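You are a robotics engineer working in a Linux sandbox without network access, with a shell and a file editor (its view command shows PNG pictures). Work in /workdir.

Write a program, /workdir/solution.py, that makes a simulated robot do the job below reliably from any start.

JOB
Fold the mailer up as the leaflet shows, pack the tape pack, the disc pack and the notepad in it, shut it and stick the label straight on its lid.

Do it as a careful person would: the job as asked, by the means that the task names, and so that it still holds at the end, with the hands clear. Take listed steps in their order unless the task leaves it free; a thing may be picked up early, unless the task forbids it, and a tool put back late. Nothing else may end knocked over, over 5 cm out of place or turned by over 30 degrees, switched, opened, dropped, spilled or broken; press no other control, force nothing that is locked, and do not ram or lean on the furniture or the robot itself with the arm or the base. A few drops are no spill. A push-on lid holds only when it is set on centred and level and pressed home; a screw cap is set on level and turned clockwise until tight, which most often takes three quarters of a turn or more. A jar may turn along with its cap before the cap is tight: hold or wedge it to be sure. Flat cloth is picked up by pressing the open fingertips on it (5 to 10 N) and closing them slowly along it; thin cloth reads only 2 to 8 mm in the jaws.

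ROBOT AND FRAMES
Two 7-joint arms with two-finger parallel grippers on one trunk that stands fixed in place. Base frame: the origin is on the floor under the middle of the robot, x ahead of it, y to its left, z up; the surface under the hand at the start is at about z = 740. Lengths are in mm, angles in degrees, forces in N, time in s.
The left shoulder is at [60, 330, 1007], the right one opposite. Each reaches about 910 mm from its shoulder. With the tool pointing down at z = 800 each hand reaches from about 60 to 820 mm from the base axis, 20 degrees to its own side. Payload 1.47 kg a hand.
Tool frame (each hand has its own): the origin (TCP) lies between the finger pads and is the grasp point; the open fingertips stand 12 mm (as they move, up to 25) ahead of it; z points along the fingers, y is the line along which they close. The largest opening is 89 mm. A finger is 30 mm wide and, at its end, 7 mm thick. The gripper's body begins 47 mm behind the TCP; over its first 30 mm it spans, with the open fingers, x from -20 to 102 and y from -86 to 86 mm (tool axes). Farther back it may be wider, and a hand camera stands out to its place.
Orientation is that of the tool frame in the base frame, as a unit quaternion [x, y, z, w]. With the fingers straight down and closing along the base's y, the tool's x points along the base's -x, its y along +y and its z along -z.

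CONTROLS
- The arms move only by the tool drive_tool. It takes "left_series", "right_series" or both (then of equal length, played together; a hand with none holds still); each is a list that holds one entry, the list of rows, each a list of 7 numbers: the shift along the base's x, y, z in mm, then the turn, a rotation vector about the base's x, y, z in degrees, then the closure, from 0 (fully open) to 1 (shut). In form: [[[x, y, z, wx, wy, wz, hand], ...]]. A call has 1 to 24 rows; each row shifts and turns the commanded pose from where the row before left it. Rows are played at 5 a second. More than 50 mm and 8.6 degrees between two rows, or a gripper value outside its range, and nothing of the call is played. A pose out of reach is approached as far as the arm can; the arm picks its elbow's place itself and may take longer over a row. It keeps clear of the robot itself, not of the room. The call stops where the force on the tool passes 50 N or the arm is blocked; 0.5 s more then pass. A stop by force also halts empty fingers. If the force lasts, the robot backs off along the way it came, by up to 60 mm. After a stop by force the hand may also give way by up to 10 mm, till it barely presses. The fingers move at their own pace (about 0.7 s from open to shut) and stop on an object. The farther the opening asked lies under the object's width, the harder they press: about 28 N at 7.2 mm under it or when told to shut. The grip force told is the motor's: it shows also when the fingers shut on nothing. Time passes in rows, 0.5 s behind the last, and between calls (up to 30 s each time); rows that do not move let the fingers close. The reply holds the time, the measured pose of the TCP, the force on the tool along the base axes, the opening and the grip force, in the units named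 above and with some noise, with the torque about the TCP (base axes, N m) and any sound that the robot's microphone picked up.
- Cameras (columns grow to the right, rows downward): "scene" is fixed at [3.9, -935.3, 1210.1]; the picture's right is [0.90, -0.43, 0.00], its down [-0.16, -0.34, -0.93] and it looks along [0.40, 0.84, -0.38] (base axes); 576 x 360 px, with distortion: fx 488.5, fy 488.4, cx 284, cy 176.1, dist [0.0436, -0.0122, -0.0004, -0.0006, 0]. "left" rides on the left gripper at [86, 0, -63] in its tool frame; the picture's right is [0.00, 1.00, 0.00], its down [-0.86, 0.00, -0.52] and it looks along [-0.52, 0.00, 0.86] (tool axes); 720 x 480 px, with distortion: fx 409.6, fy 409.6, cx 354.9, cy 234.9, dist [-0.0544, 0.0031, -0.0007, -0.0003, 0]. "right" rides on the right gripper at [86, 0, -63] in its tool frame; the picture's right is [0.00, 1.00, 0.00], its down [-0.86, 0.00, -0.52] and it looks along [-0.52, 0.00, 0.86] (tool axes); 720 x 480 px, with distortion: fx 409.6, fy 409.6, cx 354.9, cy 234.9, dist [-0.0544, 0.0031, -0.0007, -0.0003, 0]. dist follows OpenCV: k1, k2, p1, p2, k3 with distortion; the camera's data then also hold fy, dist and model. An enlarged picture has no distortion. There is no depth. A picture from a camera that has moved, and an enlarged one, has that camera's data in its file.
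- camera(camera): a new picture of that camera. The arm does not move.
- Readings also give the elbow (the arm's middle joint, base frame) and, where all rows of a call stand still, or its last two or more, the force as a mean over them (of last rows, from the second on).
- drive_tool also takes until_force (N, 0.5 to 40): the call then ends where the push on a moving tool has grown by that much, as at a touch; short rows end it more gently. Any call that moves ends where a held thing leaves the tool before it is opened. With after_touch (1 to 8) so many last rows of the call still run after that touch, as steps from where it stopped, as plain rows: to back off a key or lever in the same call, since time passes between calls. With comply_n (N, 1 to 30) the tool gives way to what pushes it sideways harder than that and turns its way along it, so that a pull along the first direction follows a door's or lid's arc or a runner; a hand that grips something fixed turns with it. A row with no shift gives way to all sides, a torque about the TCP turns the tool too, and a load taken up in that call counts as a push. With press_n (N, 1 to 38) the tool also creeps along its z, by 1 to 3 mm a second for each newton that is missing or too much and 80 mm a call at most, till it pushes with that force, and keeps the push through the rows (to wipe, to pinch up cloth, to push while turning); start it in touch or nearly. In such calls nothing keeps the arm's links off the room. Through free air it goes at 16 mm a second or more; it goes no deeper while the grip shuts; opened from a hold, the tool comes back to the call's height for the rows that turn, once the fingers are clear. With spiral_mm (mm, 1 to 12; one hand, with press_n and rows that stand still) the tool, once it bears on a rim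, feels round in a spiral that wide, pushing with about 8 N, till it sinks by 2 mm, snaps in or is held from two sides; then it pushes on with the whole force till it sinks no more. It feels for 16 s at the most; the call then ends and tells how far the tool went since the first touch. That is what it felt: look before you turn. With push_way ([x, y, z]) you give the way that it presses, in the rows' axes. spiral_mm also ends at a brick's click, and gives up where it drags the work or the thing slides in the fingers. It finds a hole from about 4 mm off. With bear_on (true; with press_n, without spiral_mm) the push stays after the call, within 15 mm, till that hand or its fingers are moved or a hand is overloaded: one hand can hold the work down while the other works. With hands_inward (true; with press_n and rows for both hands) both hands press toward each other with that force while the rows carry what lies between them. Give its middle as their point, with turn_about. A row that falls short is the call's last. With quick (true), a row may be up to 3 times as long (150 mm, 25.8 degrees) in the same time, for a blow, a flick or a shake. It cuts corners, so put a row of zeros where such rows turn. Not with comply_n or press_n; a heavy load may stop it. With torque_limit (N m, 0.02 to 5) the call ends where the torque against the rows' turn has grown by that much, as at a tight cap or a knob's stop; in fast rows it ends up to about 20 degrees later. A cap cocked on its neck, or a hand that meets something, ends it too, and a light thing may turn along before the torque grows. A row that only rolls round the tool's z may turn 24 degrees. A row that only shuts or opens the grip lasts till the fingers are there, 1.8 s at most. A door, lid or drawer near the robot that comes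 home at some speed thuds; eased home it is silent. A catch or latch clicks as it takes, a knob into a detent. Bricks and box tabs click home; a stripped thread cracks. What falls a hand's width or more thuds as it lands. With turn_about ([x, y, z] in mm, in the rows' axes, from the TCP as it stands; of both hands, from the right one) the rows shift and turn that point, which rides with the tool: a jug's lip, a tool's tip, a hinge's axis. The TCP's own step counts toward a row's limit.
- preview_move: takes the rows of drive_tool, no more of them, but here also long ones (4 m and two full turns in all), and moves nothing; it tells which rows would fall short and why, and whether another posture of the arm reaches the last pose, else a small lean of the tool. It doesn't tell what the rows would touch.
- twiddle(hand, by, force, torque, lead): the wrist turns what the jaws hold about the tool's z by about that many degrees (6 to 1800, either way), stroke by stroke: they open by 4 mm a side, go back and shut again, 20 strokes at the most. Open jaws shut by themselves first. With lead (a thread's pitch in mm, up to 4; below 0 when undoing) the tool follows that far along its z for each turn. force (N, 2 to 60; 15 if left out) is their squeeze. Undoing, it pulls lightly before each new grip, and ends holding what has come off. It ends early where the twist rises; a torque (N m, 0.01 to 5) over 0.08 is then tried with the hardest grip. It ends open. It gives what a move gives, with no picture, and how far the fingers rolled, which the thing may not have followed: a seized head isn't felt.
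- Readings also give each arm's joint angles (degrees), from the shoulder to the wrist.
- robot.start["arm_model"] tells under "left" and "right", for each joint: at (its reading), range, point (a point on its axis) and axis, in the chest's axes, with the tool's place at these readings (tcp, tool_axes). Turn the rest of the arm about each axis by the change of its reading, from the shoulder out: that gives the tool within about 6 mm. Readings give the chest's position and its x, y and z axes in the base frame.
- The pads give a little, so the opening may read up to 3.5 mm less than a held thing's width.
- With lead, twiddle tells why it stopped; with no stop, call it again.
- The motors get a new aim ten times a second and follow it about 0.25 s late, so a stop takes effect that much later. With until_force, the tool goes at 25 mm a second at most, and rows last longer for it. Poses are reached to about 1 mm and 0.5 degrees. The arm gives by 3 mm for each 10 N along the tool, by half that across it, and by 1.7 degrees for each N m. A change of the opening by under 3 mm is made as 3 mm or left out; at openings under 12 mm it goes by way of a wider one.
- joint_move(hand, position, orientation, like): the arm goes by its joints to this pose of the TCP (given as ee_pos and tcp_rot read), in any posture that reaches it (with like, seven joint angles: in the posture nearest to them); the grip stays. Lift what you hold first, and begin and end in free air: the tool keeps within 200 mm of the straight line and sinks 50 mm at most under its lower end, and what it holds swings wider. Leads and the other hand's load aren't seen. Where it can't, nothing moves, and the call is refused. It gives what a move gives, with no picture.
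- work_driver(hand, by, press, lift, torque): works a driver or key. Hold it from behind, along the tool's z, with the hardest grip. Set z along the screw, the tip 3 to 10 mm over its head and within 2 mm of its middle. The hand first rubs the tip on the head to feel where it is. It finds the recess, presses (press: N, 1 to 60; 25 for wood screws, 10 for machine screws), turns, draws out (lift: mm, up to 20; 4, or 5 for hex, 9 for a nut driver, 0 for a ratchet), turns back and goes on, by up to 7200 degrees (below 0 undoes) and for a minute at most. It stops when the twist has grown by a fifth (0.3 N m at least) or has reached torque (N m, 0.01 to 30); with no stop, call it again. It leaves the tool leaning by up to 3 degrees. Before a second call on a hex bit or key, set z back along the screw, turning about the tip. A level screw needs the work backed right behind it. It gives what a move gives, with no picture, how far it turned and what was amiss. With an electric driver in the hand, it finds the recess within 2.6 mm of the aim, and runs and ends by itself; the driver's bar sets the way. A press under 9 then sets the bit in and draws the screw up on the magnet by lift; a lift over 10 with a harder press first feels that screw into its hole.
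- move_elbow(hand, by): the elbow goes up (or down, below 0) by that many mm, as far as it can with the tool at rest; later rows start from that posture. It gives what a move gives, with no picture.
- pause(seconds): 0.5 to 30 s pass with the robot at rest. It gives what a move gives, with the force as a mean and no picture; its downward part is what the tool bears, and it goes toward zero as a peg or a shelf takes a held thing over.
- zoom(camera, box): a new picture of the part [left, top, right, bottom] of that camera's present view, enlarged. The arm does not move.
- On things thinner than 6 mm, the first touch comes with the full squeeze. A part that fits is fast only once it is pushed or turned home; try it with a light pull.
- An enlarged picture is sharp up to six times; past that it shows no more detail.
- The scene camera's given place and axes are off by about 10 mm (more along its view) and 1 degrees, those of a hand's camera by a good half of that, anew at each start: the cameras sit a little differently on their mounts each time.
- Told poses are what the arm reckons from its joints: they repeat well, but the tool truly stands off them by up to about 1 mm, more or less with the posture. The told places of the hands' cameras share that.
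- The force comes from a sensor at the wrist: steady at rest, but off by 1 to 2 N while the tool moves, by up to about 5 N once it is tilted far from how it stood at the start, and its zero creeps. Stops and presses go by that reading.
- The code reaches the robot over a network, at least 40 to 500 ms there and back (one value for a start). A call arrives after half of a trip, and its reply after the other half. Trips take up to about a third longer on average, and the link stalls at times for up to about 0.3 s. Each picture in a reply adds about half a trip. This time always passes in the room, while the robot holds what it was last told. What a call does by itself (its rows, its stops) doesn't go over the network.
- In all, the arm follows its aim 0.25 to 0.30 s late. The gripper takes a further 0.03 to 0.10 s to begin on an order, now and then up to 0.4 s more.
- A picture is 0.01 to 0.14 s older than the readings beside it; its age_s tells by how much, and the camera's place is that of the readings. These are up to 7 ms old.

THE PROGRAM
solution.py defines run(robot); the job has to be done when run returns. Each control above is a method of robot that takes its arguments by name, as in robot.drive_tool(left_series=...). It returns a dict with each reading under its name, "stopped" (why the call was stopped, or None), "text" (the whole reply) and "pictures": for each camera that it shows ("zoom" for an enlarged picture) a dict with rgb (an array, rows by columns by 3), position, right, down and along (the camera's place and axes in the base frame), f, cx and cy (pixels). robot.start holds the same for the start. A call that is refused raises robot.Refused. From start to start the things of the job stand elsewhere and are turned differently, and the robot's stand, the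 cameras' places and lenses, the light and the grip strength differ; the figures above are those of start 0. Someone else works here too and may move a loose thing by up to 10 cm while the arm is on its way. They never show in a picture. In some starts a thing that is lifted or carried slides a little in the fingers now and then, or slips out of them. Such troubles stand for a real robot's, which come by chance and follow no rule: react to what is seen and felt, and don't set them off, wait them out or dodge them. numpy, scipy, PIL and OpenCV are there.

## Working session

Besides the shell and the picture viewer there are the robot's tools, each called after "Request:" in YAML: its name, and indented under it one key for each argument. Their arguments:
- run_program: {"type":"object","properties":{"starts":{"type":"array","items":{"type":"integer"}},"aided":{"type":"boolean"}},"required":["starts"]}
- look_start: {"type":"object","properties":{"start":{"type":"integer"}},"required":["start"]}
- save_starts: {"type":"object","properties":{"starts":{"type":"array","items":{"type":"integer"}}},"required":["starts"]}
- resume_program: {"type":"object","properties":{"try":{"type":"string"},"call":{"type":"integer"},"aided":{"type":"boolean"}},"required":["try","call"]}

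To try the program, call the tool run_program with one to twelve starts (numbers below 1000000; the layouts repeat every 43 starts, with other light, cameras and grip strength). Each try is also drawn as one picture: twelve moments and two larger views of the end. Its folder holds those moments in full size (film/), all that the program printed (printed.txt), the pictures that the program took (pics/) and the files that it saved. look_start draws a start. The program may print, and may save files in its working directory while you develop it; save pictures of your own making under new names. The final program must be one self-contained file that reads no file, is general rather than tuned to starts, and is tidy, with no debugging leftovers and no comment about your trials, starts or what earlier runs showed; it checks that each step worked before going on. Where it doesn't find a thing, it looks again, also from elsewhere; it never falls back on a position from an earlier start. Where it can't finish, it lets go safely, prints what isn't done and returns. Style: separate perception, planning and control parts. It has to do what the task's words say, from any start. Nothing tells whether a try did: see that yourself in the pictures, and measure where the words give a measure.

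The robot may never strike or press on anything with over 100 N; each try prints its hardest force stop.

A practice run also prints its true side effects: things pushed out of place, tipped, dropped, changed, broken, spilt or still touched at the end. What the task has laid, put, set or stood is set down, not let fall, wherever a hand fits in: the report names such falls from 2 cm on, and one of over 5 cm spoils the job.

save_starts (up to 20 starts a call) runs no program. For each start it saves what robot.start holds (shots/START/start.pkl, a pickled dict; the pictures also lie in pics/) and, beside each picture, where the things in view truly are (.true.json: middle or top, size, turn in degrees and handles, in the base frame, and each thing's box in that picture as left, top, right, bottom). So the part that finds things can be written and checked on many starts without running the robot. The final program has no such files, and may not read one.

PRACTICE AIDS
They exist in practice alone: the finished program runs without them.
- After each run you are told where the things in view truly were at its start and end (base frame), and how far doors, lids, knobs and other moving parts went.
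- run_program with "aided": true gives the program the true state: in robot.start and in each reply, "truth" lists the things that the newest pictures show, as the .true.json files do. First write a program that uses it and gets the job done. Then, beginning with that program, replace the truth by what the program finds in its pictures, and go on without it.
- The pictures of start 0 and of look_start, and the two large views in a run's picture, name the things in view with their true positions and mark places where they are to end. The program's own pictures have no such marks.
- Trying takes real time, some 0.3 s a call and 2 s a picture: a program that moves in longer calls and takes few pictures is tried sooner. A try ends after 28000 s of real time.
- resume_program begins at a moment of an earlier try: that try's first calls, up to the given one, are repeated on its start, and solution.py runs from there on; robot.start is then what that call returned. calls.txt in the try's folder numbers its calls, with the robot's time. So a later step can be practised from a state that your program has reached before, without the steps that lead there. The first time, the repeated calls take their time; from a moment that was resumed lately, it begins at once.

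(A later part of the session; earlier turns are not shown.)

```bash
cd /workdir; cat src/e_fold.py; cat dev/hooks.py; cat dev/exp.py; cat dev/build.py
```

```text
# ---------------------------------------------------------------- control: folding the mailer

class Folder(Work):
    """Folds the blank into a tray with its lid standing open."""

    GRIP_Y, GRIP_Z = 28, 48

    def about_y(self, pose, x, degrees):
        """A pose carried round a crease that lies on the table at x. Positive is away from the robot."""
        return pose.turned(self.box.point(x, 0, CARD / 2), spin(self.box.way(0, 1, 0), degrees))

    def front_grip(self, hand, angle=90, opening=0.0):
        """The pose of a hand on the front wall when that stands at this angle."""
        upright = self.box.pose(hand, (-HALF_DEPTH, SIDE[hand] * self.GRIP_Y, self.GRIP_Z), 90, opening=opening)
        return self.about_y(upright, -HALF_DEPTH, angle - 90)

    def steadying_grip(self, hand, angle=90, opening=0.0):
        """A grip on the front wall that leaves the other side of the mailer free."""
        side = SIDE[hand]
        upright = self.box.pose(hand, (-HALF_DEPTH, side * 50, 42), 270, (0, side * 20), opening)
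        return self.about_y(upright, -HALF_DEPTH, angle - 90)

    def hold_down(self, force):
        """Press the card onto the table. The push is aimed aslant, since the arm gives sideways under it."""
        self.arms.touch(LEFT, (0, 0, -20))
        self.arms.bear(LEFT, force, (-0.48, 0.28, -1))

    def prying_pad(self, x, z, opening=44, hand=RIGHT):
        return self.box.pad_pose(hand, (x, SIDE[hand] * self.GRIP_Y, z), (1, 0, 0), 90, (-6, 0), opening)

    def prying_stance(self, height):
        """The right pad before the front wall's edge, and the left hand in line with it over the base."""
        holders = [self.box.pose(LEFT, (42, -self.GRIP_Y, 17), 225, (22 - aside, 20 + 2 * aside)) for aside in range(18)]
        holder = next((pose for pose in holders if in_reach(LEFT, pose.shifted(self.box.way(12, 0, 40)))), holders[-1])
        return {LEFT: holder.shifted(0, 0, min(height, 50)), RIGHT: self.prying_pad(-HALF_DEPTH - WALL - 6, 7 + height)}

    def push_away(self):
        """Push the blank out if it lies at the table's edge, or nearer to the right shoulder than that arm can bend."""
        arms, edge = self.arms, -HALF_DEPTH - WALL - 8
        tip = self.prying_pad(edge, 0).tip
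        lacking = max(self.site.edge + 55 - tip[0], 265 - np.linalg.norm((tip - shoulder(RIGHT))[:2]))
        if lacking < 12:
            return
        pad = partial(self.prying_pad, hand=LEFT)
        arms.park(RIGHT)
        arms.travel(LEFT, pad(edge, 150))
        self.hover(LEFT, lambda height: {LEFT: pad(edge, height)}, 150)
        arms.move(LEFT, pad(-50, 12))
        arms.touch(LEFT, (0, 0, -16))
        table = arms.aim[LEFT].tip[2] - pad(-50, CARD).tip[2]
        arms.move(LEFT, pad(-50, 20), pad(edge, 20), pad(edge, table + 0.7), speed=90)
        arms.touch(LEFT, self.box.way(lacking + 10, 0, 0), 12, 25)
        arms.shift(LEFT, self.box.way(-8, 0, 30))
        self.eyes.check_mailer(LEFT)
        arms.park(LEFT)

    def pry_front_wall(self, force):
        """Press a pad against the flat wall's edge and lift it until its crease gives. Returns whether it stayed on."""
        arms, box = self.arms, self.box

        def edge(angle):
            return box.way(-WALL * cos(angle), 0, WALL * sin(angle))

        arms.press(RIGHT, [arms.aim[RIGHT]] * 8, box.way(1, 0, -0.1), force)
        for first, last in ((0, 8), (8, 20), (20, 35), (35, 50)):
            if first > 10 and arms.force(RIGHT) @ edge(first) / WALL < 6:
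                return False
            now, middle = arms.aim[RIGHT], (first + last) / 2
            path = [now.shifted(edge(angle) - edge(first)) for angle in steps(first, last, 1.5 if first < 10 else 3)[1:]]
            arms.press(RIGHT, path, box.way(cos(middle), 0, -sin(middle)), force)
        return True

    def scoop_front_wall(self):
        """Reach under the wall that has sprung back part of the way, stand it up and take hold of it."""
        arms, pad, outside = self.arms, self.prying_pad, -HALF_DEPTH - WALL - 8
        arms.move(RIGHT, pad(-115, 62), pad(outside, 50, 70), pad(outside, 6, 70), speed=70)
        arms.move(RIGHT, *[pad(-HALF_DEPTH - WALL * cos(angle), max(6, 79 * sin(angle) - 29),
                               np.interp(angle, (25, 50, 90), (70, 38, 16))) for angle in steps(20, 86, 6)], speed=50)
        arms.move(RIGHT, self.front_grip(RIGHT, opening=14), self.front_grip(RIGHT), speed=40)

    def lift_front_wall(self):
        arms = self.arms
        self.push_away()
        for hand in (RIGHT, LEFT):
            arms.travel(hand, self.prying_stance(150)[hand])
        self.hover(RIGHT, self.prying_stance, 150)
        for force in (16, 18, 20):
            for height in (40, 0):
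                self.hover(RIGHT, self.prying_stance, height)
            arms.touch(RIGHT, (0, 0, -12))
            self.hold_down(31)
            if self.pry_front_wall(force):
                break
            arms.ease_off(LEFT)
            arms.move(RIGHT, self.prying_pad(-115, 55), speed=70)
        else:
            raise Failure("the front wall keeps slipping off the finger")
        self.scoop_front_wall()
        arms.ease_off(LEFT)
        arms.move(RIGHT, self.front_grip(RIGHT), speed=40)
        arms.drive({LEFT: [self.box.pose(LEFT, (36, 180, 120), 225, (min(self.box.heading / 2, 0), 15))]})
        arms.park(LEFT)
        self.must_hold(RIGHT, "front wall")
        self.folded({"front": 90})

    def overfold_front_wall(self, top=152):
        """Hold the wall folded well over until its crease has set, so that it springs back to upright."""
        self.arms.move(RIGHT, *[self.front_grip(RIGHT, angle) for angle in steps(90, top, 6)], speed=60)
        self.arms.wait(12)
        self.arms.move(RIGHT, *[self.front_grip(RIGHT, angle) for angle in steps(top, 88, 6)], speed=60)

    def break_back_crease(self):
        """Hold the back wall down and swing the base up by the front wall."""
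        arms, box = self.arms, self.box

        def swung(angle):
            grip = self.front_grip(RIGHT, 90 + angle * 0.1)
            hinge = box.point(-HALF_DEPTH, 0, CARD / 2)
            depth = 2 * HALF_DEPTH
            return grip.shifted(box.point(HALF_DEPTH - depth * cos(angle), 0, CARD / 2 + depth * sin(angle)) - hinge)

        holder = box.pose(LEFT, (112, 40, 19), 225, (12, 32))
        arms.travel(LEFT, holder)
        self.hold_down(14)
        arms.move(RIGHT, *map(swung, steps(0, 100, 5)), speed=80)
        arms.move(RIGHT, *map(swung, steps(100, 60, 5)), speed=80)
        arms.ease_off(LEFT)
        arms.move(LEFT, arms.aim[LEFT].shifted(box.way(0, 200, 130)))
        arms.move(RIGHT, *map(swung, steps(60, 0, 5)), speed=80)

    def wing_grip(self, angle, opening=0.0, hand=LEFT):
        """The pose of a hand on the lid's wing when the back wall stands at this angle."""
        upright = self.box.pose(hand, (HALF_DEPTH, SIDE[hand] * 118, 135), 270, (0, SIDE[hand] * 55), opening)
        return self.about_y(upright, HALF_DEPTH, 90 - angle)

    def overfold_back_wall(self, top=148):
        arms = self.arms
        ready = self.wing_grip(40, 70)
        arms.move(LEFT, ready.backed(60).shifted(0, 0, 30), ready.backed(60))
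        arms.move(LEFT, ready, self.wing_grip(42), speed=70)
        arms.move(LEFT, *[self.wing_grip(angle) for angle in steps(42, 65, 6)], speed=90)
        self.must_hold(LEFT, "lid")
        arms.move(RIGHT, self.front_grip(RIGHT, 86), self.front_grip(RIGHT, 85, 40), speed=40)
        arms.move(RIGHT, arms.aim[RIGHT].backed(60), self.box.pose(RIGHT, (-60, -260, 230), 180, opening=40))
        for first, last in ((65, 100), (100, 125), (125, top)):
            arms.raise_elbow(LEFT)
            arms.move(LEFT, *[self.wing_grip(angle).shifted(0, 0, -3) for angle in steps(first, last, 5)], speed=100)
        arms.wait(6)
        arms.move(LEFT, *[self.wing_grip(angle).shifted(0, 0, -1) for angle in steps(top, 85, 5)], speed=100)
        arms.move(LEFT, self.wing_grip(82, 60), speed=40)
        arms.move(LEFT, arms.aim[LEFT].backed(70))

    def take_front_wall(self, hand, angle):
        """Take the leaning front wall between the pads, to steady the mailer."""
        ready = self.steadying_grip(hand, angle, 44)
        self.arms.travel(hand, ready.backed(90))
        self.arms.move(hand, ready.backed(45))
        self.arms.move(hand, ready, self.steadying_grip(hand, angle, 16), self.steadying_grip(hand, angle), speed=70)
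        self.arms.move(hand, self.steadying_grip(hand, 87).shifted(0, 0, -1.5), speed=40)
        self.must_hold(hand, "front wall")

    def leave_front_wall(self, hand):
        self.arms.move(hand, self.steadying_grip(hand, 87), self.steadying_grip(hand, 85, 36), speed=40)
        self.arms.move(hand, self.arms.aim[hand].backed(90))

    def ear_path(self, hand, end):
        """The shut fingers' way round the front (-1) or back (1) ear, low down so that the wall keeps standing."""
        side = SIDE[hand]
        # Each station: distance in from the wall, y, height, the hand's turn, its lean along x and outward.
        if end > 0:
            stations = [(-42, 190, 62, 195, -12, 48), (-42, 144, 22, 195, -12, 48), (10, 143, 22, 195, -18, 45),
                        (32, 135, 22, 200, -20, 42), (44, 116, 22, 205, -18, 42), (44, 92, 22, 225, -18, 40),
                        (34, 68, 22, 245, -24, 32), (25, 58, 22, 245, -26, 32)]
        else:
            stations = [(-42, 140, 100, 225, -10, 20), (-42, 140, 20, 225, -10, 20), (12, 146, 20, 225, -8, 22),
                        (36, 138, 20, 225, -6, 25), (48, 118, 20, 225, -5, 25), (48, 96, 20, 225, -5, 25),
                        (44, 83, 20, 225, -5, 25), (39, 72, 20, 225, -4, 25)]
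        return [self.box.pose(hand, (end * (HALF_DEPTH - inward), side * y, z), turn, (along, side * outward))
                for inward, y, z, turn, along, outward in stations]

    def fold_ear(self, hand, end):
        path = self.ear_path(hand, end)
        self.arms.move(hand, path[0].shifted(0, 0, 70), path[0])
        self.arms.move(hand, *path[1:5], speed=70)
        self.arms.move(hand, *path[5:], speed=70)
        self.arms.wait(3)
        self.arms.move(hand, *path[-2:-5:-1], speed=90)
        self.arms.move(hand, self.arms.aim[hand].backed(100))

    def side_path(self, hand):
        """The shut fingers' way from under the side panel until that stands upright."""
        side = SIDE[hand]
        return [self.box.pose(hand, (-30 + angle / 4, side * (HALF_WIDTH + 135 * cos(angle) + 14 * sin(angle)),
                                     max(14, 130 * sin(angle) - 4)), 90, (0, side * 45)) for angle in steps(0, 90, 7.5)]

    def raise_side(self, hand, tipped):
        """While the other hand tips the mailer through these poses, reach under its side panel and stand that up."""
        arms, box, other = self.arms, self.box, OTHER[hand]
        path = self.side_path(hand)
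        outside = path[0].shifted(box.way(0, SIDE[hand] * 40, 0))
        arms.travel(hand, outside.shifted(0, 0, 120).but(opening=0))
        arms.move(other, *tipped, speed=70)
        arms.move(hand, outside, path[0], speed=80)
        arms.move(other, *reversed(tipped), speed=70)
        arms.move(hand, *path[1:], speed=90)

    def rolling_pose(self, hand, angle):
        """The inner fingertip on the inner wall when that has been rolled over by this angle."""
        side = SIDE[hand]
        radius = np.interp(angle, (100, 150), (50, 64))
        inner = np.interp(angle, (0, 90, 150), (103, 98, 97)) - radius * sin(angle) + 12 * max(cos(angle), 0)
        opening = np.interp(angle, (55, 90), (0, 1)) * (np.interp(angle, (100, 135), (112, 106)) - inner)
        height = max(77 + radius * cos(angle), 19)
        lean = np.interp(angle, (70, 130), (0, -12)), side * np.interp(angle, (0, 70), (45, 0))
        return self.box.pose(hand, (-3, side * (inner + opening / 2), height), np.interp(angle, (0, 70), (90, 0)),
                             lean, opening)

    def side_grip(self, hand, opening=0.0):
        """The pose of a hand astride a double side wall, its palm just over the wall's top."""
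        return self.box.pose(hand, (-3, SIDE[hand] * 100, 19), 0, (-12, 0), opening)

    def roll_side(self, hand, first, last):
        self.arms.move(hand, *[self.rolling_pose(hand, angle) for angle in steps(first, last, 7)[1:]], speed=50)

    def lock_side(self, hand):
        """Squeeze the double wall shut and press on its top until the tabs click into the floor."""
        arms = self.arms
        tabs = 4 if hand == RIGHT else 2
        arms.move(hand, self.rolling_pose(hand, 172), speed=20)
        for force in (30, 34, 38):
            arms.move(hand, *[self.side_grip(hand)] * 3, speed=20)
            arms.press(hand, [arms.aim[hand].but(opening=9)] * 14, (0, 0, -1), force)
            arms.jaws(hand, 26)
            arms.shift(hand, 0, 0, force * arms.GIVE + 6, speed=50)
            arms.move(hand, self.side_grip(hand, 26), speed=30)
            if arms.clicks >= tabs:
                break
        else:
            raise Failure(f"the {hand} side wall's tabs did not click home")
        self.folded({f"{hand} {part}": 90 for part in ("outer", "top", "inner")})

    def take_wing(self, hand, angle):
        """Take the lid by its wing and stand the back wall upright."""
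        ready = self.wing_grip(angle, 70, hand)
        self.arms.move(hand, ready.backed(70).shifted(0, 0, 30), ready.backed(70))
        self.arms.move(hand, ready, *[self.wing_grip(part, 0, hand) for part in steps(angle, 90, 5)], speed=70)
        self.must_hold(hand, "lid")

    def leave_wing(self, hand):
        self.arms.move(hand, self.wing_grip(88, 50, hand), speed=40)
        self.arms.move(hand, self.arms.aim[hand].backed(70))

    def take_up_front_wall(self):
        self.insist(self.lift_front_wall, ("front",))
        self.carry(RIGHT, FOR_WALLS)
        self.eyes.check_mailer(LEFT)

    def stand_up_walls(self):
        self.break_back_crease()
        self.overfold_front_wall()
        self.overfold_back_wall()
        self.folded({"front": 86, "back": 85})
        self.folded({f"{hand} {end} ear": bent for hand in SIDE for end, bent in (("front", -17), ("back", -7))})
        self.arms.park(RIGHT)
        self.eyes.check_mailer(LEFT, ("front", "back", "lid"))

    def fold_ears(self, hand, station):
        holder = OTHER[hand]
        self.take_front_wall(holder, self.folds["front"])
        self.carry(holder, station)
        self.folded({"front": 87})
        self.eyes.check_mailer(hand, ("back", "lid"))
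        self.arms.move(hand, self.arms.aim[hand].but(opening=0).shifted(0, SIDE[hand] * 100, 0))
        for end, name in ((1, "back"), (-1, "front")):
            self.fold_ear(hand, end)
            self.folded({f"{hand} {name} ear": 88})
        self.arms.move(hand, self.box.pose(hand, (-40, SIDE[hand] * 260, 170), 225))

    def fold_right_ears(self):
        self.fold_ears(RIGHT, FOR_RIGHT_EARS)
        self.leave_front_wall(LEFT)
        self.arms.park(LEFT)
        self.eyes.check_mailer(RIGHT, ("front", "back", "lid"))

    def fold_left_ears(self):
        self.fold_ears(LEFT, FOR_LEFT_SIDE)

    def fold_left_side(self):
        level = self.arms.aim[RIGHT]
        self.raise_side(LEFT, [self.about_y(level, HALF_DEPTH, angle) for angle in steps(0, 24, 4)])
        self.roll_side(LEFT, 0, 90)
        self.folded({"left outer": 88, "left top": 45, "left inner": 45})
        self.leave_front_wall(RIGHT)
        self.eyes.check_mailer(RIGHT, ("back", "lid"))
        self.take_wing(RIGHT, self.folds["back"])
        self.roll_side(LEFT, 90, 165)
        self.lock_side(LEFT)
        self.folded({"front": 90, "back": 88})
        self.arms.move(LEFT, self.side_grip(LEFT), speed=30)
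        self.leave_wing(RIGHT)

    def fold_right_side(self):
        arms = self.arms
        arms.park(RIGHT)
        self.carry(LEFT, FOR_RIGHT_SIDE)
        self.eyes.check_mailer(RIGHT, ("back", "lid"))
        arms.park(RIGHT)
        level, edge = arms.aim[LEFT], self.box.point(0, HALF_WIDTH + CARD / 2, 0)
        self.raise_side(RIGHT, [level.turned(edge, spin(self.box.way(-1, 0, 0), angle)) for angle in steps(0, 9, 3)])
        self.roll_side(RIGHT, 0, 165)
        self.lock_side(RIGHT)
        self.folded({"back": 90})
        arms.move(RIGHT, arms.aim[RIGHT].backed(90))
        arms.park(RIGHT)
        self.carry(LEFT, FOR_PACKING)
        arms.move(LEFT, self.side_grip(LEFT, 26), speed=40)
        arms.move(LEFT, arms.aim[LEFT].backed(110))
        self.check_tray()
import sys,traceback; sys.path.insert(0,'/workdir/dev')
from drv import *
KINDS={k.__name__:k for k in (Pose,Frame,Mailer,Site)}
def plain(o):
    if type(o).__name__ in KINDS: return ('#',type(o).__name__,plain(vars(o)))
    return {k:plain(v) for k,v in o.items()} if isinstance(o,dict) else o
def unplain(o):
    if isinstance(o,tuple) and len(o)==3 and isinstance(o[0],str) and o[0]=='#':
        r=object.__new__(KINDS[o[1]]); r.__dict__.update(unplain(o[2])); return r
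    return {k:unplain(v) for k,v in o.items()} if isinstance(o,dict) else o
I=lambda v:','.join('%.0f'%(c+1e-3) for c in v).replace('-0','0')
TN={'front':'front wall','back':'back wall','lid':'lid','flap':'tuck flap','left wing':'left lid wing','right wing':'right lid wing'}
class X:
    """dev context: logs to log.txt, keeps looks, checkpoints after each step"""
    def __init__(s,robot,resume=None,truth=False):
        s.d=Dev(robot); s.log=open('log.txt','w',buffering=1); s.d.log=s.log; s.arms=a=Arms(s.d); s.eyes=e=Eyes(a); s.site=None; s.last={}; s.ms=''; s.next=0; s.use_truth=truth
        s.cam={k:v for k,v in robot.start['pictures']['scene'].items() if k!='rgb'} if 'scene' in robot.start.get('pictures',{}) else None
        if resume:
            st=pickle.load(open(glob.glob(f'/workdir/runs/{resume[0]}*/ck_{resume[1]}.pkl')[0],'rb')); T=st.pop('T'); st=unplain(st)
            s.d.n=st['n']; s.d.T={**T,**s.d.T}; a.aim=st['aim']; a.bearing=st['bearing']; e.mounts,e.mailer,e.places=st['mounts'],st['mailer'],st['places']; s.site=st['site']; s.next=st['next']; s.cam=st['cam']
        call,view,fit,spot=a.call,e.view,e.fit_mailer,e.spot
        def who():
            fr=sys._getframe(2)
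            while fr.f_locals.get('self') in(a,e) or fr.f_code.co_name in('hold_down','hover','traced','kept','fitted','spotted','<listcomp>','<genexpr>'): fr=fr.f_back
            return fr.f_code.co_name[:12]
        def traced(control,**k):
            r=call(control,**k)
            if control in('drive_tool','joint_move','pause','move_elbow'): s.st(who()+{'joint_move':'*','move_elbow':'^'}.get(control,''),[h for h in SIDE if h+'_series' in k or k.get('hand')==h])
            return r
        def kept(hand,pose=None):
            if pose: a.travel(hand,pose)
            p=a.call('camera',camera=hand)['pictures'][hand]
            pickle.dump(dict(pic=p,hand=hand,tag=who(),T=s.d.T,seen=s.d.seen,mounts=e.mounts,mailer=plain(e.mailer),reading={k:v for k,v in a.reading.items() if k not in('pictures','truth')}),open('look_%03d_%s.pkl'%(s.d.n,who()),'wb'))
            return View(p,hand,e.mounts[hand],a.width(hand))
        def fitted(v,free=(),*r,**k):
            m=fit(v,free,*r,**k); T=s.d.T; t=s.true_frame()
            if t:
                s.say(s.d.n,'SEE',who(),'ag %.2f'%m.agreement,'err',m.frame.local(t.origin)[:2],'%.1f'%wrap(t.heading-m.frame.heading),'moved',I(e.mailer.frame.local(m.frame.origin)[:2]),*['%s %.0f/%.0f'%(n,m.folds[n],T.get('mailer '+TN[n],{}).get('now',-99)) for n in free if n in TN])
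                if s.use_truth: m=Mailer(t,{**e.mailer.folds,**{n:T['mailer '+TN[n]]['now'] for n in free if 'mailer '+TN[n] in T}},1)
            else: s.say(s.d.n,'SEE',who(),'ag %.2f'%m.agreement,'moved',I(e.mailer.frame.local(m.frame.origin)[:2]),*['%s %.0f'%(n,m.folds[n]) for n in free])
            return m
        def spotted(v,thing,*r):
            p=spot(v,thing,*r); t=s.d.T.get(thing.name)
            s.say(s.d.n,'SPOT',who(),thing.name,p and ((p.origin[:2]-t['centre'][:2],'%.1f'%wrap(p.heading-t['yaw'])) if t else (I(e.mailer.frame.local(p.origin)),'%.1f'%wrap(p.heading-e.mailer.frame.heading))))
            return p
        def confirmed(v,thing,*r):
            p=conf(v,thing,*r); s.say(s.d.n,'CONF',thing.name,p and ('%.2f'%confirm_thing(v,thing,p)[0],e.places[thing.name].local(p.origin))); return p
        conf=e.confirm; gl=e.glimpse
        def glimpsed(v,thing,f,*r):
            p=gl(v,thing,f,*r); s.say(s.d.n,'GLIMPSE',p and (f.local(p.origin)[:2],'%.1f'%wrap(p.heading-f.heading))); return p
        e.glimpse=glimpsed
        global find_drooping
        fd=find_drooping
        def drooping(v,f,*r):
            p=fd(v,f,*r); s.say(s.d.n,'GLIMPSE droop',p and (f.local(p.origin)[:2],'%.1f'%wrap(p.heading-f.heading))); return p
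        find_drooping=drooping
        lg=a.let_go
        def letgo(h): s.say(s.d.n,'RETRY',h,sys.exc_info()[1]); lg(h)
        a.let_go=letgo
        a.call,e.view,e.fit_mailer,e.spot,e.confirm=traced,kept,fitted,spotted,confirmed
    def say(s,*t): print(*t,file=s.log)
    @property
    def M(s): return s.eyes.mailer.frame if s.eyes.mailer else Frame((0,0,740),0)
    def ck(s,tag):
        e=s.eyes; pickle.dump(dict(T=s.d.T,**plain(dict(n=s.d.n,aim=s.arms.aim,bearing=s.arms.bearing,mounts=e.mounts,mailer=e.mailer,places=e.places,site=s.site,next=s.next,cam=s.cam))),open(f'ck_{tag}.pkl','wb')); s.say('CK',tag,s.d.n,'t',s.arms.reading['time'],'box',I(s.M.origin[:2]),'%.0f'%s.M.heading)
    def true_frame(s):
        m=s.d.T.get('mailer'); return m and Frame((m['centre'][0],m['centre'][1],740),m['yaw']+90)
    def st(s,tag='',hands=(LEFT,RIGHT)):
        a=s.arms; M=s.M; m=s.d.T.get('mailer'); new=[]
        hs=' '.join(f"{h[0].upper()}({I(M.local(a.measured(h).tip))})F({I(about_z(-M.heading).apply(a.force(h)))})w{a.width(h):.1f}g{a.reading[h+'_grasp_force']:.0f} E({I(a.reading[h+'_elbow'])})J({I(a.reading[h+'_joint angles'])})" for h in hands)
        ms=f"M({I(M.local(m['centre']))}) {m['yaw']+90-M.heading:.0f} t{m['tilt']}" if m else ''
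        an=dict(re.split('[=?]',t) for t in angles(s.d).split())
        for k in {**s.last,**an}:
            v=float(an.get(k,0))
            if abs(v-s.last.get(k,0))>=2: new.append('%s=%.0f'%(k,v)); s.last[k]=v
        if ms==s.ms: ms=''
        else: s.ms=ms
        s.say(f"{s.d.n} {tag} {hs} {' '.join(new)} {ms}")
    def snap(s,tag='',size=260,at=(0,0,60)):
        c=s.cam; v=s.M.point(at)-c['position']; z=v@c['along']; u=c['cx']+c['f']*(v@c['right'])/z; w=c['cy']+c['f']*(v@c['down'])/z; r=min(size*c['f']/z,287)
        u=np.clip(u,r,576-r); w=np.clip(w,r*.625,360-r*.625)
        s.save(s.arms.call('zoom',camera='scene',box=[int(u-r),int(w-r*.625),int(u+r),int(w+r*.625)])['pictures']['zoom']['rgb'],tag)
    def hand(s,h,tag=''): s.save(s.arms.call('camera',camera=h)['pictures'][h]['rgb'],tag)
    def save(s,im,tag):
        im=cv2.resize(np.ascontiguousarray(im[...,::-1]),(576,360),interpolation=cv2.INTER_AREA); cv2.putText(im,f'{s.d.n} {tag}',(4,18),0,.6,(0,255,255),2)
        s.d.k+=1; cv2.imwrite('dbg_%02d.png'%s.d.k,im)
    def go(s,last=99):
        try:
            if not s.site: s.site=take_stock(s.arms,s.eyes); s.say('mounts',s.eyes.mounts,'ag',s.eyes.mailer.agreement); s.ck('0')
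            for k,step in list(enumerate(sum(job(s.arms,s.eyes,s.site),())))[s.next:last]:
                s.say('==',step.__name__); step(); s.next=k+1; s.ck(str(k+1))
            print('DONE',s.next); return True
        except Exception as err:
            tb=traceback.extract_tb(err.__traceback__); print('FAILED',s.d.n,type(err).__name__,err,[f.name for f in tb][1:]); s.say('FAILED',err,traceback.format_exc() if not isinstance(err,Failure) else ''); s.snap('fail',200)
def run(robot): X(robot).go()
import sys,glob
# usage: build.py final | build.py dev/exp.py
src=''.join(open(f).read() for f in sorted(glob.glob('/workdir/src/*.py')))
if sys.argv[1]!='final': src+='\n\n'+open('/workdir/dev/hooks.py').read()+'\n'+open(sys.argv[1]).read()
compile(src,'solution.py','exec')
open('/workdir/solution.py','w').write(src)
```

```bash
cd /workdir; ls runs/070_start101/pics | tr '\n' ' '; sed -n 300,350p runs/070_start101/calls.txt | cut -c1-200; python3 - <<'E'
import cv2,numpy as np
d='runs/070_start101/pics/'
import glob
fs=sorted(glob.glob(d+'32[0-9]_*.png')+glob.glob(d+'33[0-9]_*.png')+glob.glob(d+'34[0-5]_*.png'))
print(fs)
ims=[cv2.resize(cv2.imread(f),(720,480)) for f in fs[:4]]
while len(ims)<4: ims.append(np.zeros((480,720,3),np.uint8))
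cv2.imwrite('v/m.png',np.vstack([np.hstack(ims[:2]),np.hstack(ims[2:])]))
E
```

```text
000_left.json 000_left.png 000_right.json 000_right.png 000_scene.json 000_scene.png 005_left.json 005_left.png 007_right.json 007_right.png 011_left.json 011_left.png 015_left.json 015_left.png 020_left.json 020_left.png 025_right.json 025_right.png 028_right.json 028_right.png 033_right.json 033_right.png 038_right.json 038_right.png 047_right.json 047_right.png 050_right.json 050_right.png 052_right.json 052_right.png 078_left.json 078_left.png 119_left.json 119_left.png 129_right.json 129_right.png 155_right.json 155_right.png 165_left.json 165_left.png 197_right.json 197_right.png 217_right.json 217_right.png 245_left.json 245_left.png 248_left.json 248_left.png 250_left.json 250_left.png 266_left.json 266_left.png 270_left.json 270_left.png 272_left.json 272_left.png 283_left.json 283_left.png 287_left.json 287_left.png 291_left.json 291_left.png 293_left.json 293_left.png 308_left.json 308_left.png 311_left.json 311_left.png 313_left.json 313_left.png 328_left.json 328_left.png 330_left.json 330_left.png 373_right.json 373_right.png 384_right.json 384_right.png 391_left.json 391_left.png 394_left.json 394_left.png 411_left.json 411_left.png 414_left.json 414_left.png 427_left.json 427_left.png 300 656.0 s drive_tool
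301 664.7 s pause
302 667.8 s drive_tool
303 669.2 s drive_tool
304 670.8 s drive_tool
305 672.5 s drive_tool
306 674.1 s drive_tool
307 679.8 s joint_move
308 681.1 s drive_tool
309 682.7 s drive_tool
310 687.5 s joint_move
311 689.1 s drive_tool
312 690.5 s drive_tool
313 693.2 s drive_tool
314 695.9 s drive_tool
315 701.3 s drive_tool
316 710.1 s pause
317 713.1 s drive_tool
318 714.3 s drive_tool
319 716.1 s drive_tool
320 717.7 s drive_tool
321 719.6 s drive_tool
322 722.0 s joint_move
323 723.6 s drive_tool
324 725.6 s joint_move
325 727.2 s drive_tool
326 727.5 s camera
327 729.8 s joint_move
328 731.0 s drive_tool
329 734.9 s drive_tool
330 737.8 s drive_tool
331 742.7 s drive_tool
332 745.1 s drive_tool
333 747.6 s drive_tool
334 749.8 s joint_move
335 752.2 s drive_tool
336 752.5 s camera
337 754.1 s drive_tool
338 755.1 s joint_move
339 756.1 s drive_tool
340 758.7 s joint_move
341 765.2 s joint_move
342 766.5 s drive_tool
343 766.7 s camera
344 769.9 s joint_move
345 773.1 s joint_move
346 773.4 s camera
347 775.3 s joint_move
348 777.0 s drive_tool
349 781.8 s joint_move
350 783.4 s drive_tool
['runs/070_start101/pics/328_left.png', 'runs/070_start101/pics/330_left.png']
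```

View /workdir/v/m.png

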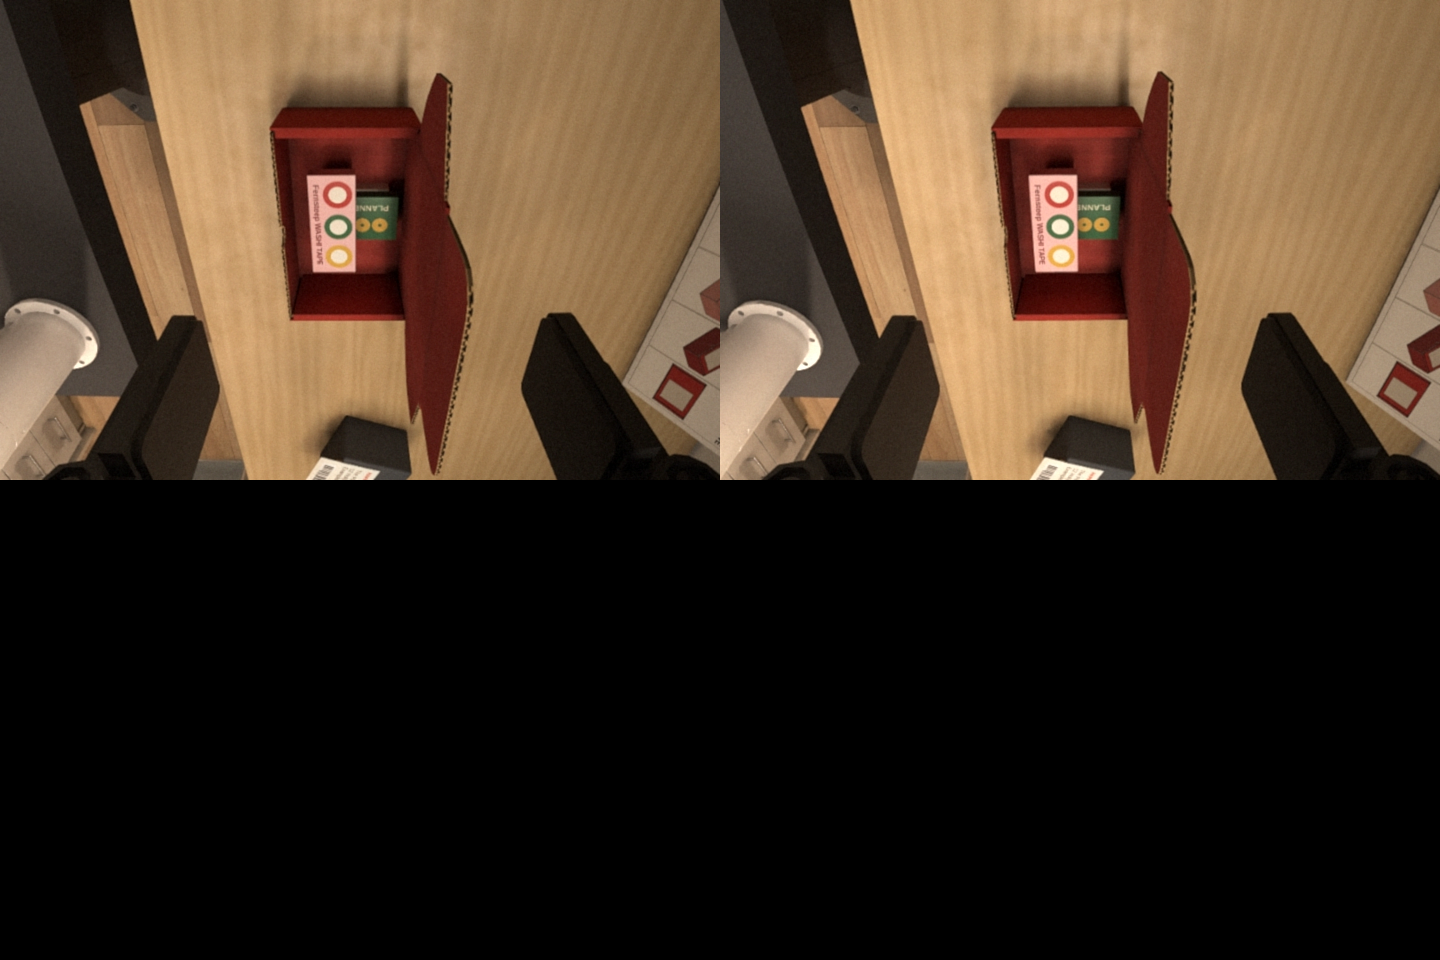

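```bash
cd /workdir; python3 - <<'E'
import cv2,numpy as np
d='runs/070_start101/pics/'
fs=[d+n+'.png' for n in ('373_right','384_right','391_left','394_left')]
ims=[cv2.resize(cv2.imread(f),(720,480)) for f in fs[:4]]
cv2.imwrite('v/m.png',np.vstack([np.hstack(ims[:2]),np.hstack(ims[2:])]))
E
```

```text
(no output)
```

View /workdir/v/m.png

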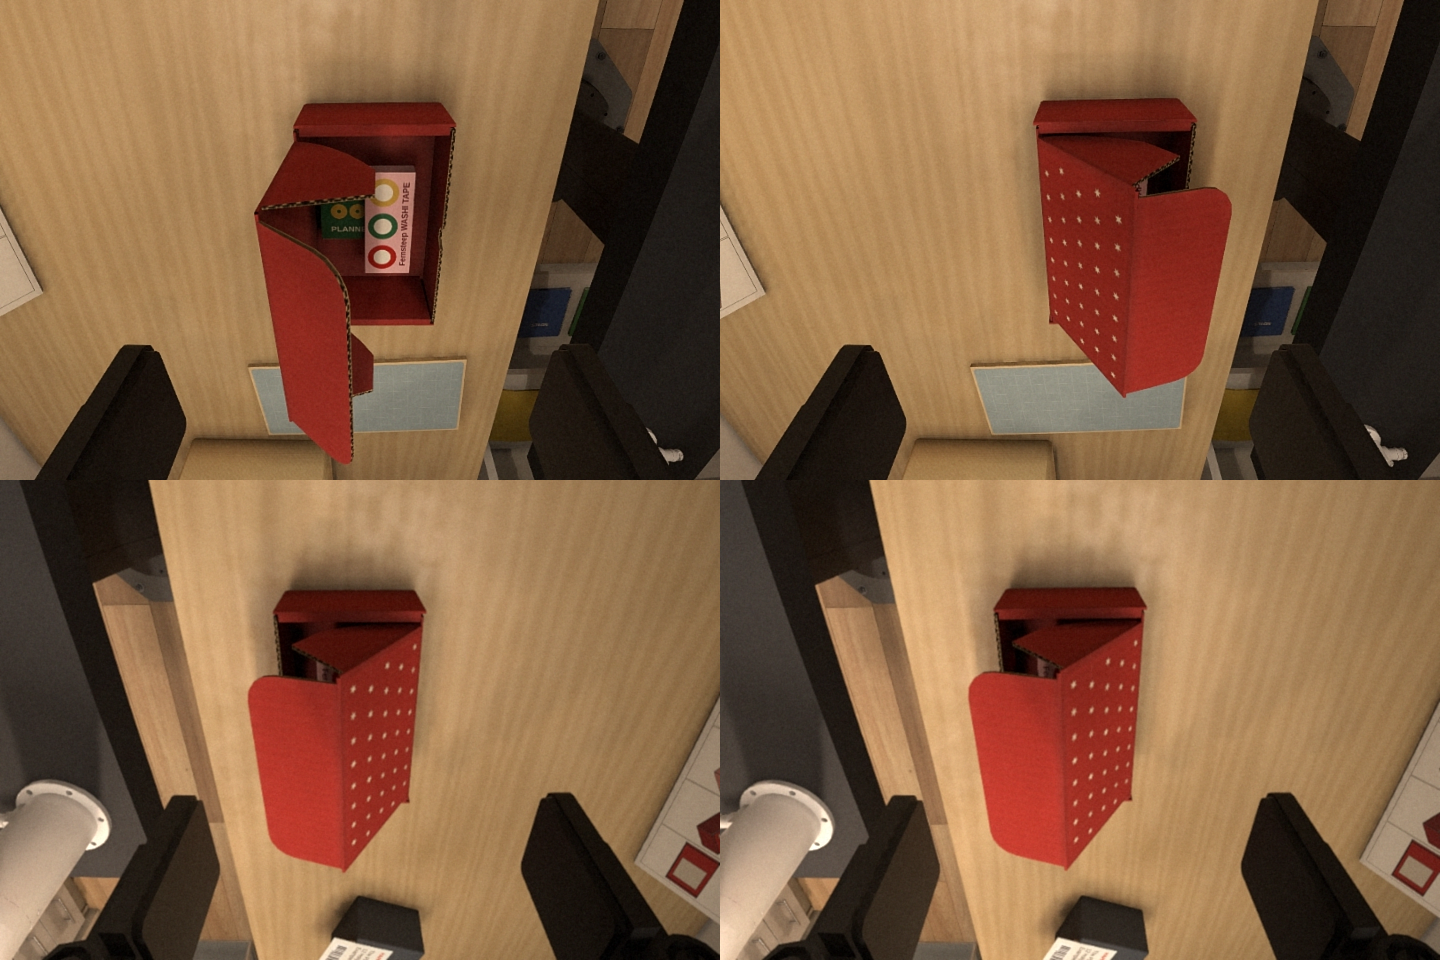

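```bash
cd /workdir; python3 dev/build.py dev/exp.py; cat dev/rep.py; cat dev/lg.sh
```

```text
import sys,glob,re,numpy as np
# summary of runs: rep.py 057
for d in sorted(glob.glob(f'/workdir/runs/{sys.argv[1]}_*')):
    L=open(d+'/log.txt').read().split('\n'); ag=[];err=[];fr=[];out=[]
    for l in L:
        if ' SEE ' in l:
            ag.append(float(re.search(r'ag (\S+)',l)[1])); m=re.search(r'err \[(.*?)\] (\S+)',l)
            if m: err.append(np.hypot(*map(float,m[1].split())))
            mv=re.search(r'moved (\S+),(\S+)',l)
            if ag[-1]<.62 or (m and err[-1]>3.5) or np.hypot(float(mv[1]),float(mv[2]))>8: out.append(l)
            fr+=re.findall(r'(?:front|back|wing|lid) (\d\d+(?:/\d+)?)',l)
        elif '>>' in l and 'as far as the arm can: row 1' != l[-28:] and 'click' not in l and 'until' not in l and 'touch' not in l or 'FAIL' in l or 'RETRY' in l or 'None' in l: out.append(l)
    E=[(int(m[2]),int(m[3]),l.split()[0]+l.split()[1]) for l in L for m in [re.search(r' L\(.*?E\((-?\d+),(-?\d+),(\d+)\)',l)] if m]
    if E: out.append('L elbow max y %s'%(max(E),)+' '+' '.join(l.split('GLIMPSE')[1].replace('array','') for l in L if 'GLIMPSE' in l))
    for H in 'LR':
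        J=[(list(map(int,m[1].split(','))),l.split()[0]+l.split()[1][:8]) for l in L for m in [re.search(' '+H+r'\(.*?J\((.*?)\)',l)] if m]
        if J: out[-1]+=' %s:'%H+' '.join('%s%d@%s'%(n,f(J,key=lambda j:g(j[0][i]))[0][i],f(J,key=lambda j:g(j[0][i]))[1]) for n,i,f,g,lim in (('j3=',2,max,abs,70),('j5=',4,max,abs,160),('j6=',5,min,int,0),('j7=',6,max,abs,160)) if (abs(f(J,key=lambda j:g(j[0][i]))[0][i])>lim if f is max else f(J,key=lambda j:j[0][i])[0][i]<lim))
    print(d[-12:].split('_')[-1],'ag>=%.2f err<=%.1f'%(min(ag,default=0),max(err,default=0)),' '.join(fr),'|',[l for l in L if 'SPOT press_on' in l][-1:] and [l for l in L if 'SPOT press_on' in l][-1][-32:],'|',[l for l in L if l.startswith('CK')][-1:])
    for l in out[:12]: print('    ',l.strip()[:260])
#!/bin/bash
# lg.sh run first last [hand]  : compact log
awk -v a=$2 -v b=$3 '{n=$1; if($1==">>")n=$2; if(n+0>=a && n+0<=b)print}' /workdir/runs/$1/log.txt | if [ -n "$4" ]; then grep -E " $4\(|>>" | sed -E "s/ [LR]\([^)]*\)F\([^)]*\)w[0-9.]+g[0-9]+ E\([^)]*\)J\([^)]*\)/\n&/g" | grep -E "^ $4\(|>>|^[0-9]" | tr -d '\n' | sed -E 's/([0-9]+ [a-z_<]+[*^]?) /\n\1 /g' ; else cat; fi | cut -c1-${W:-200}
```

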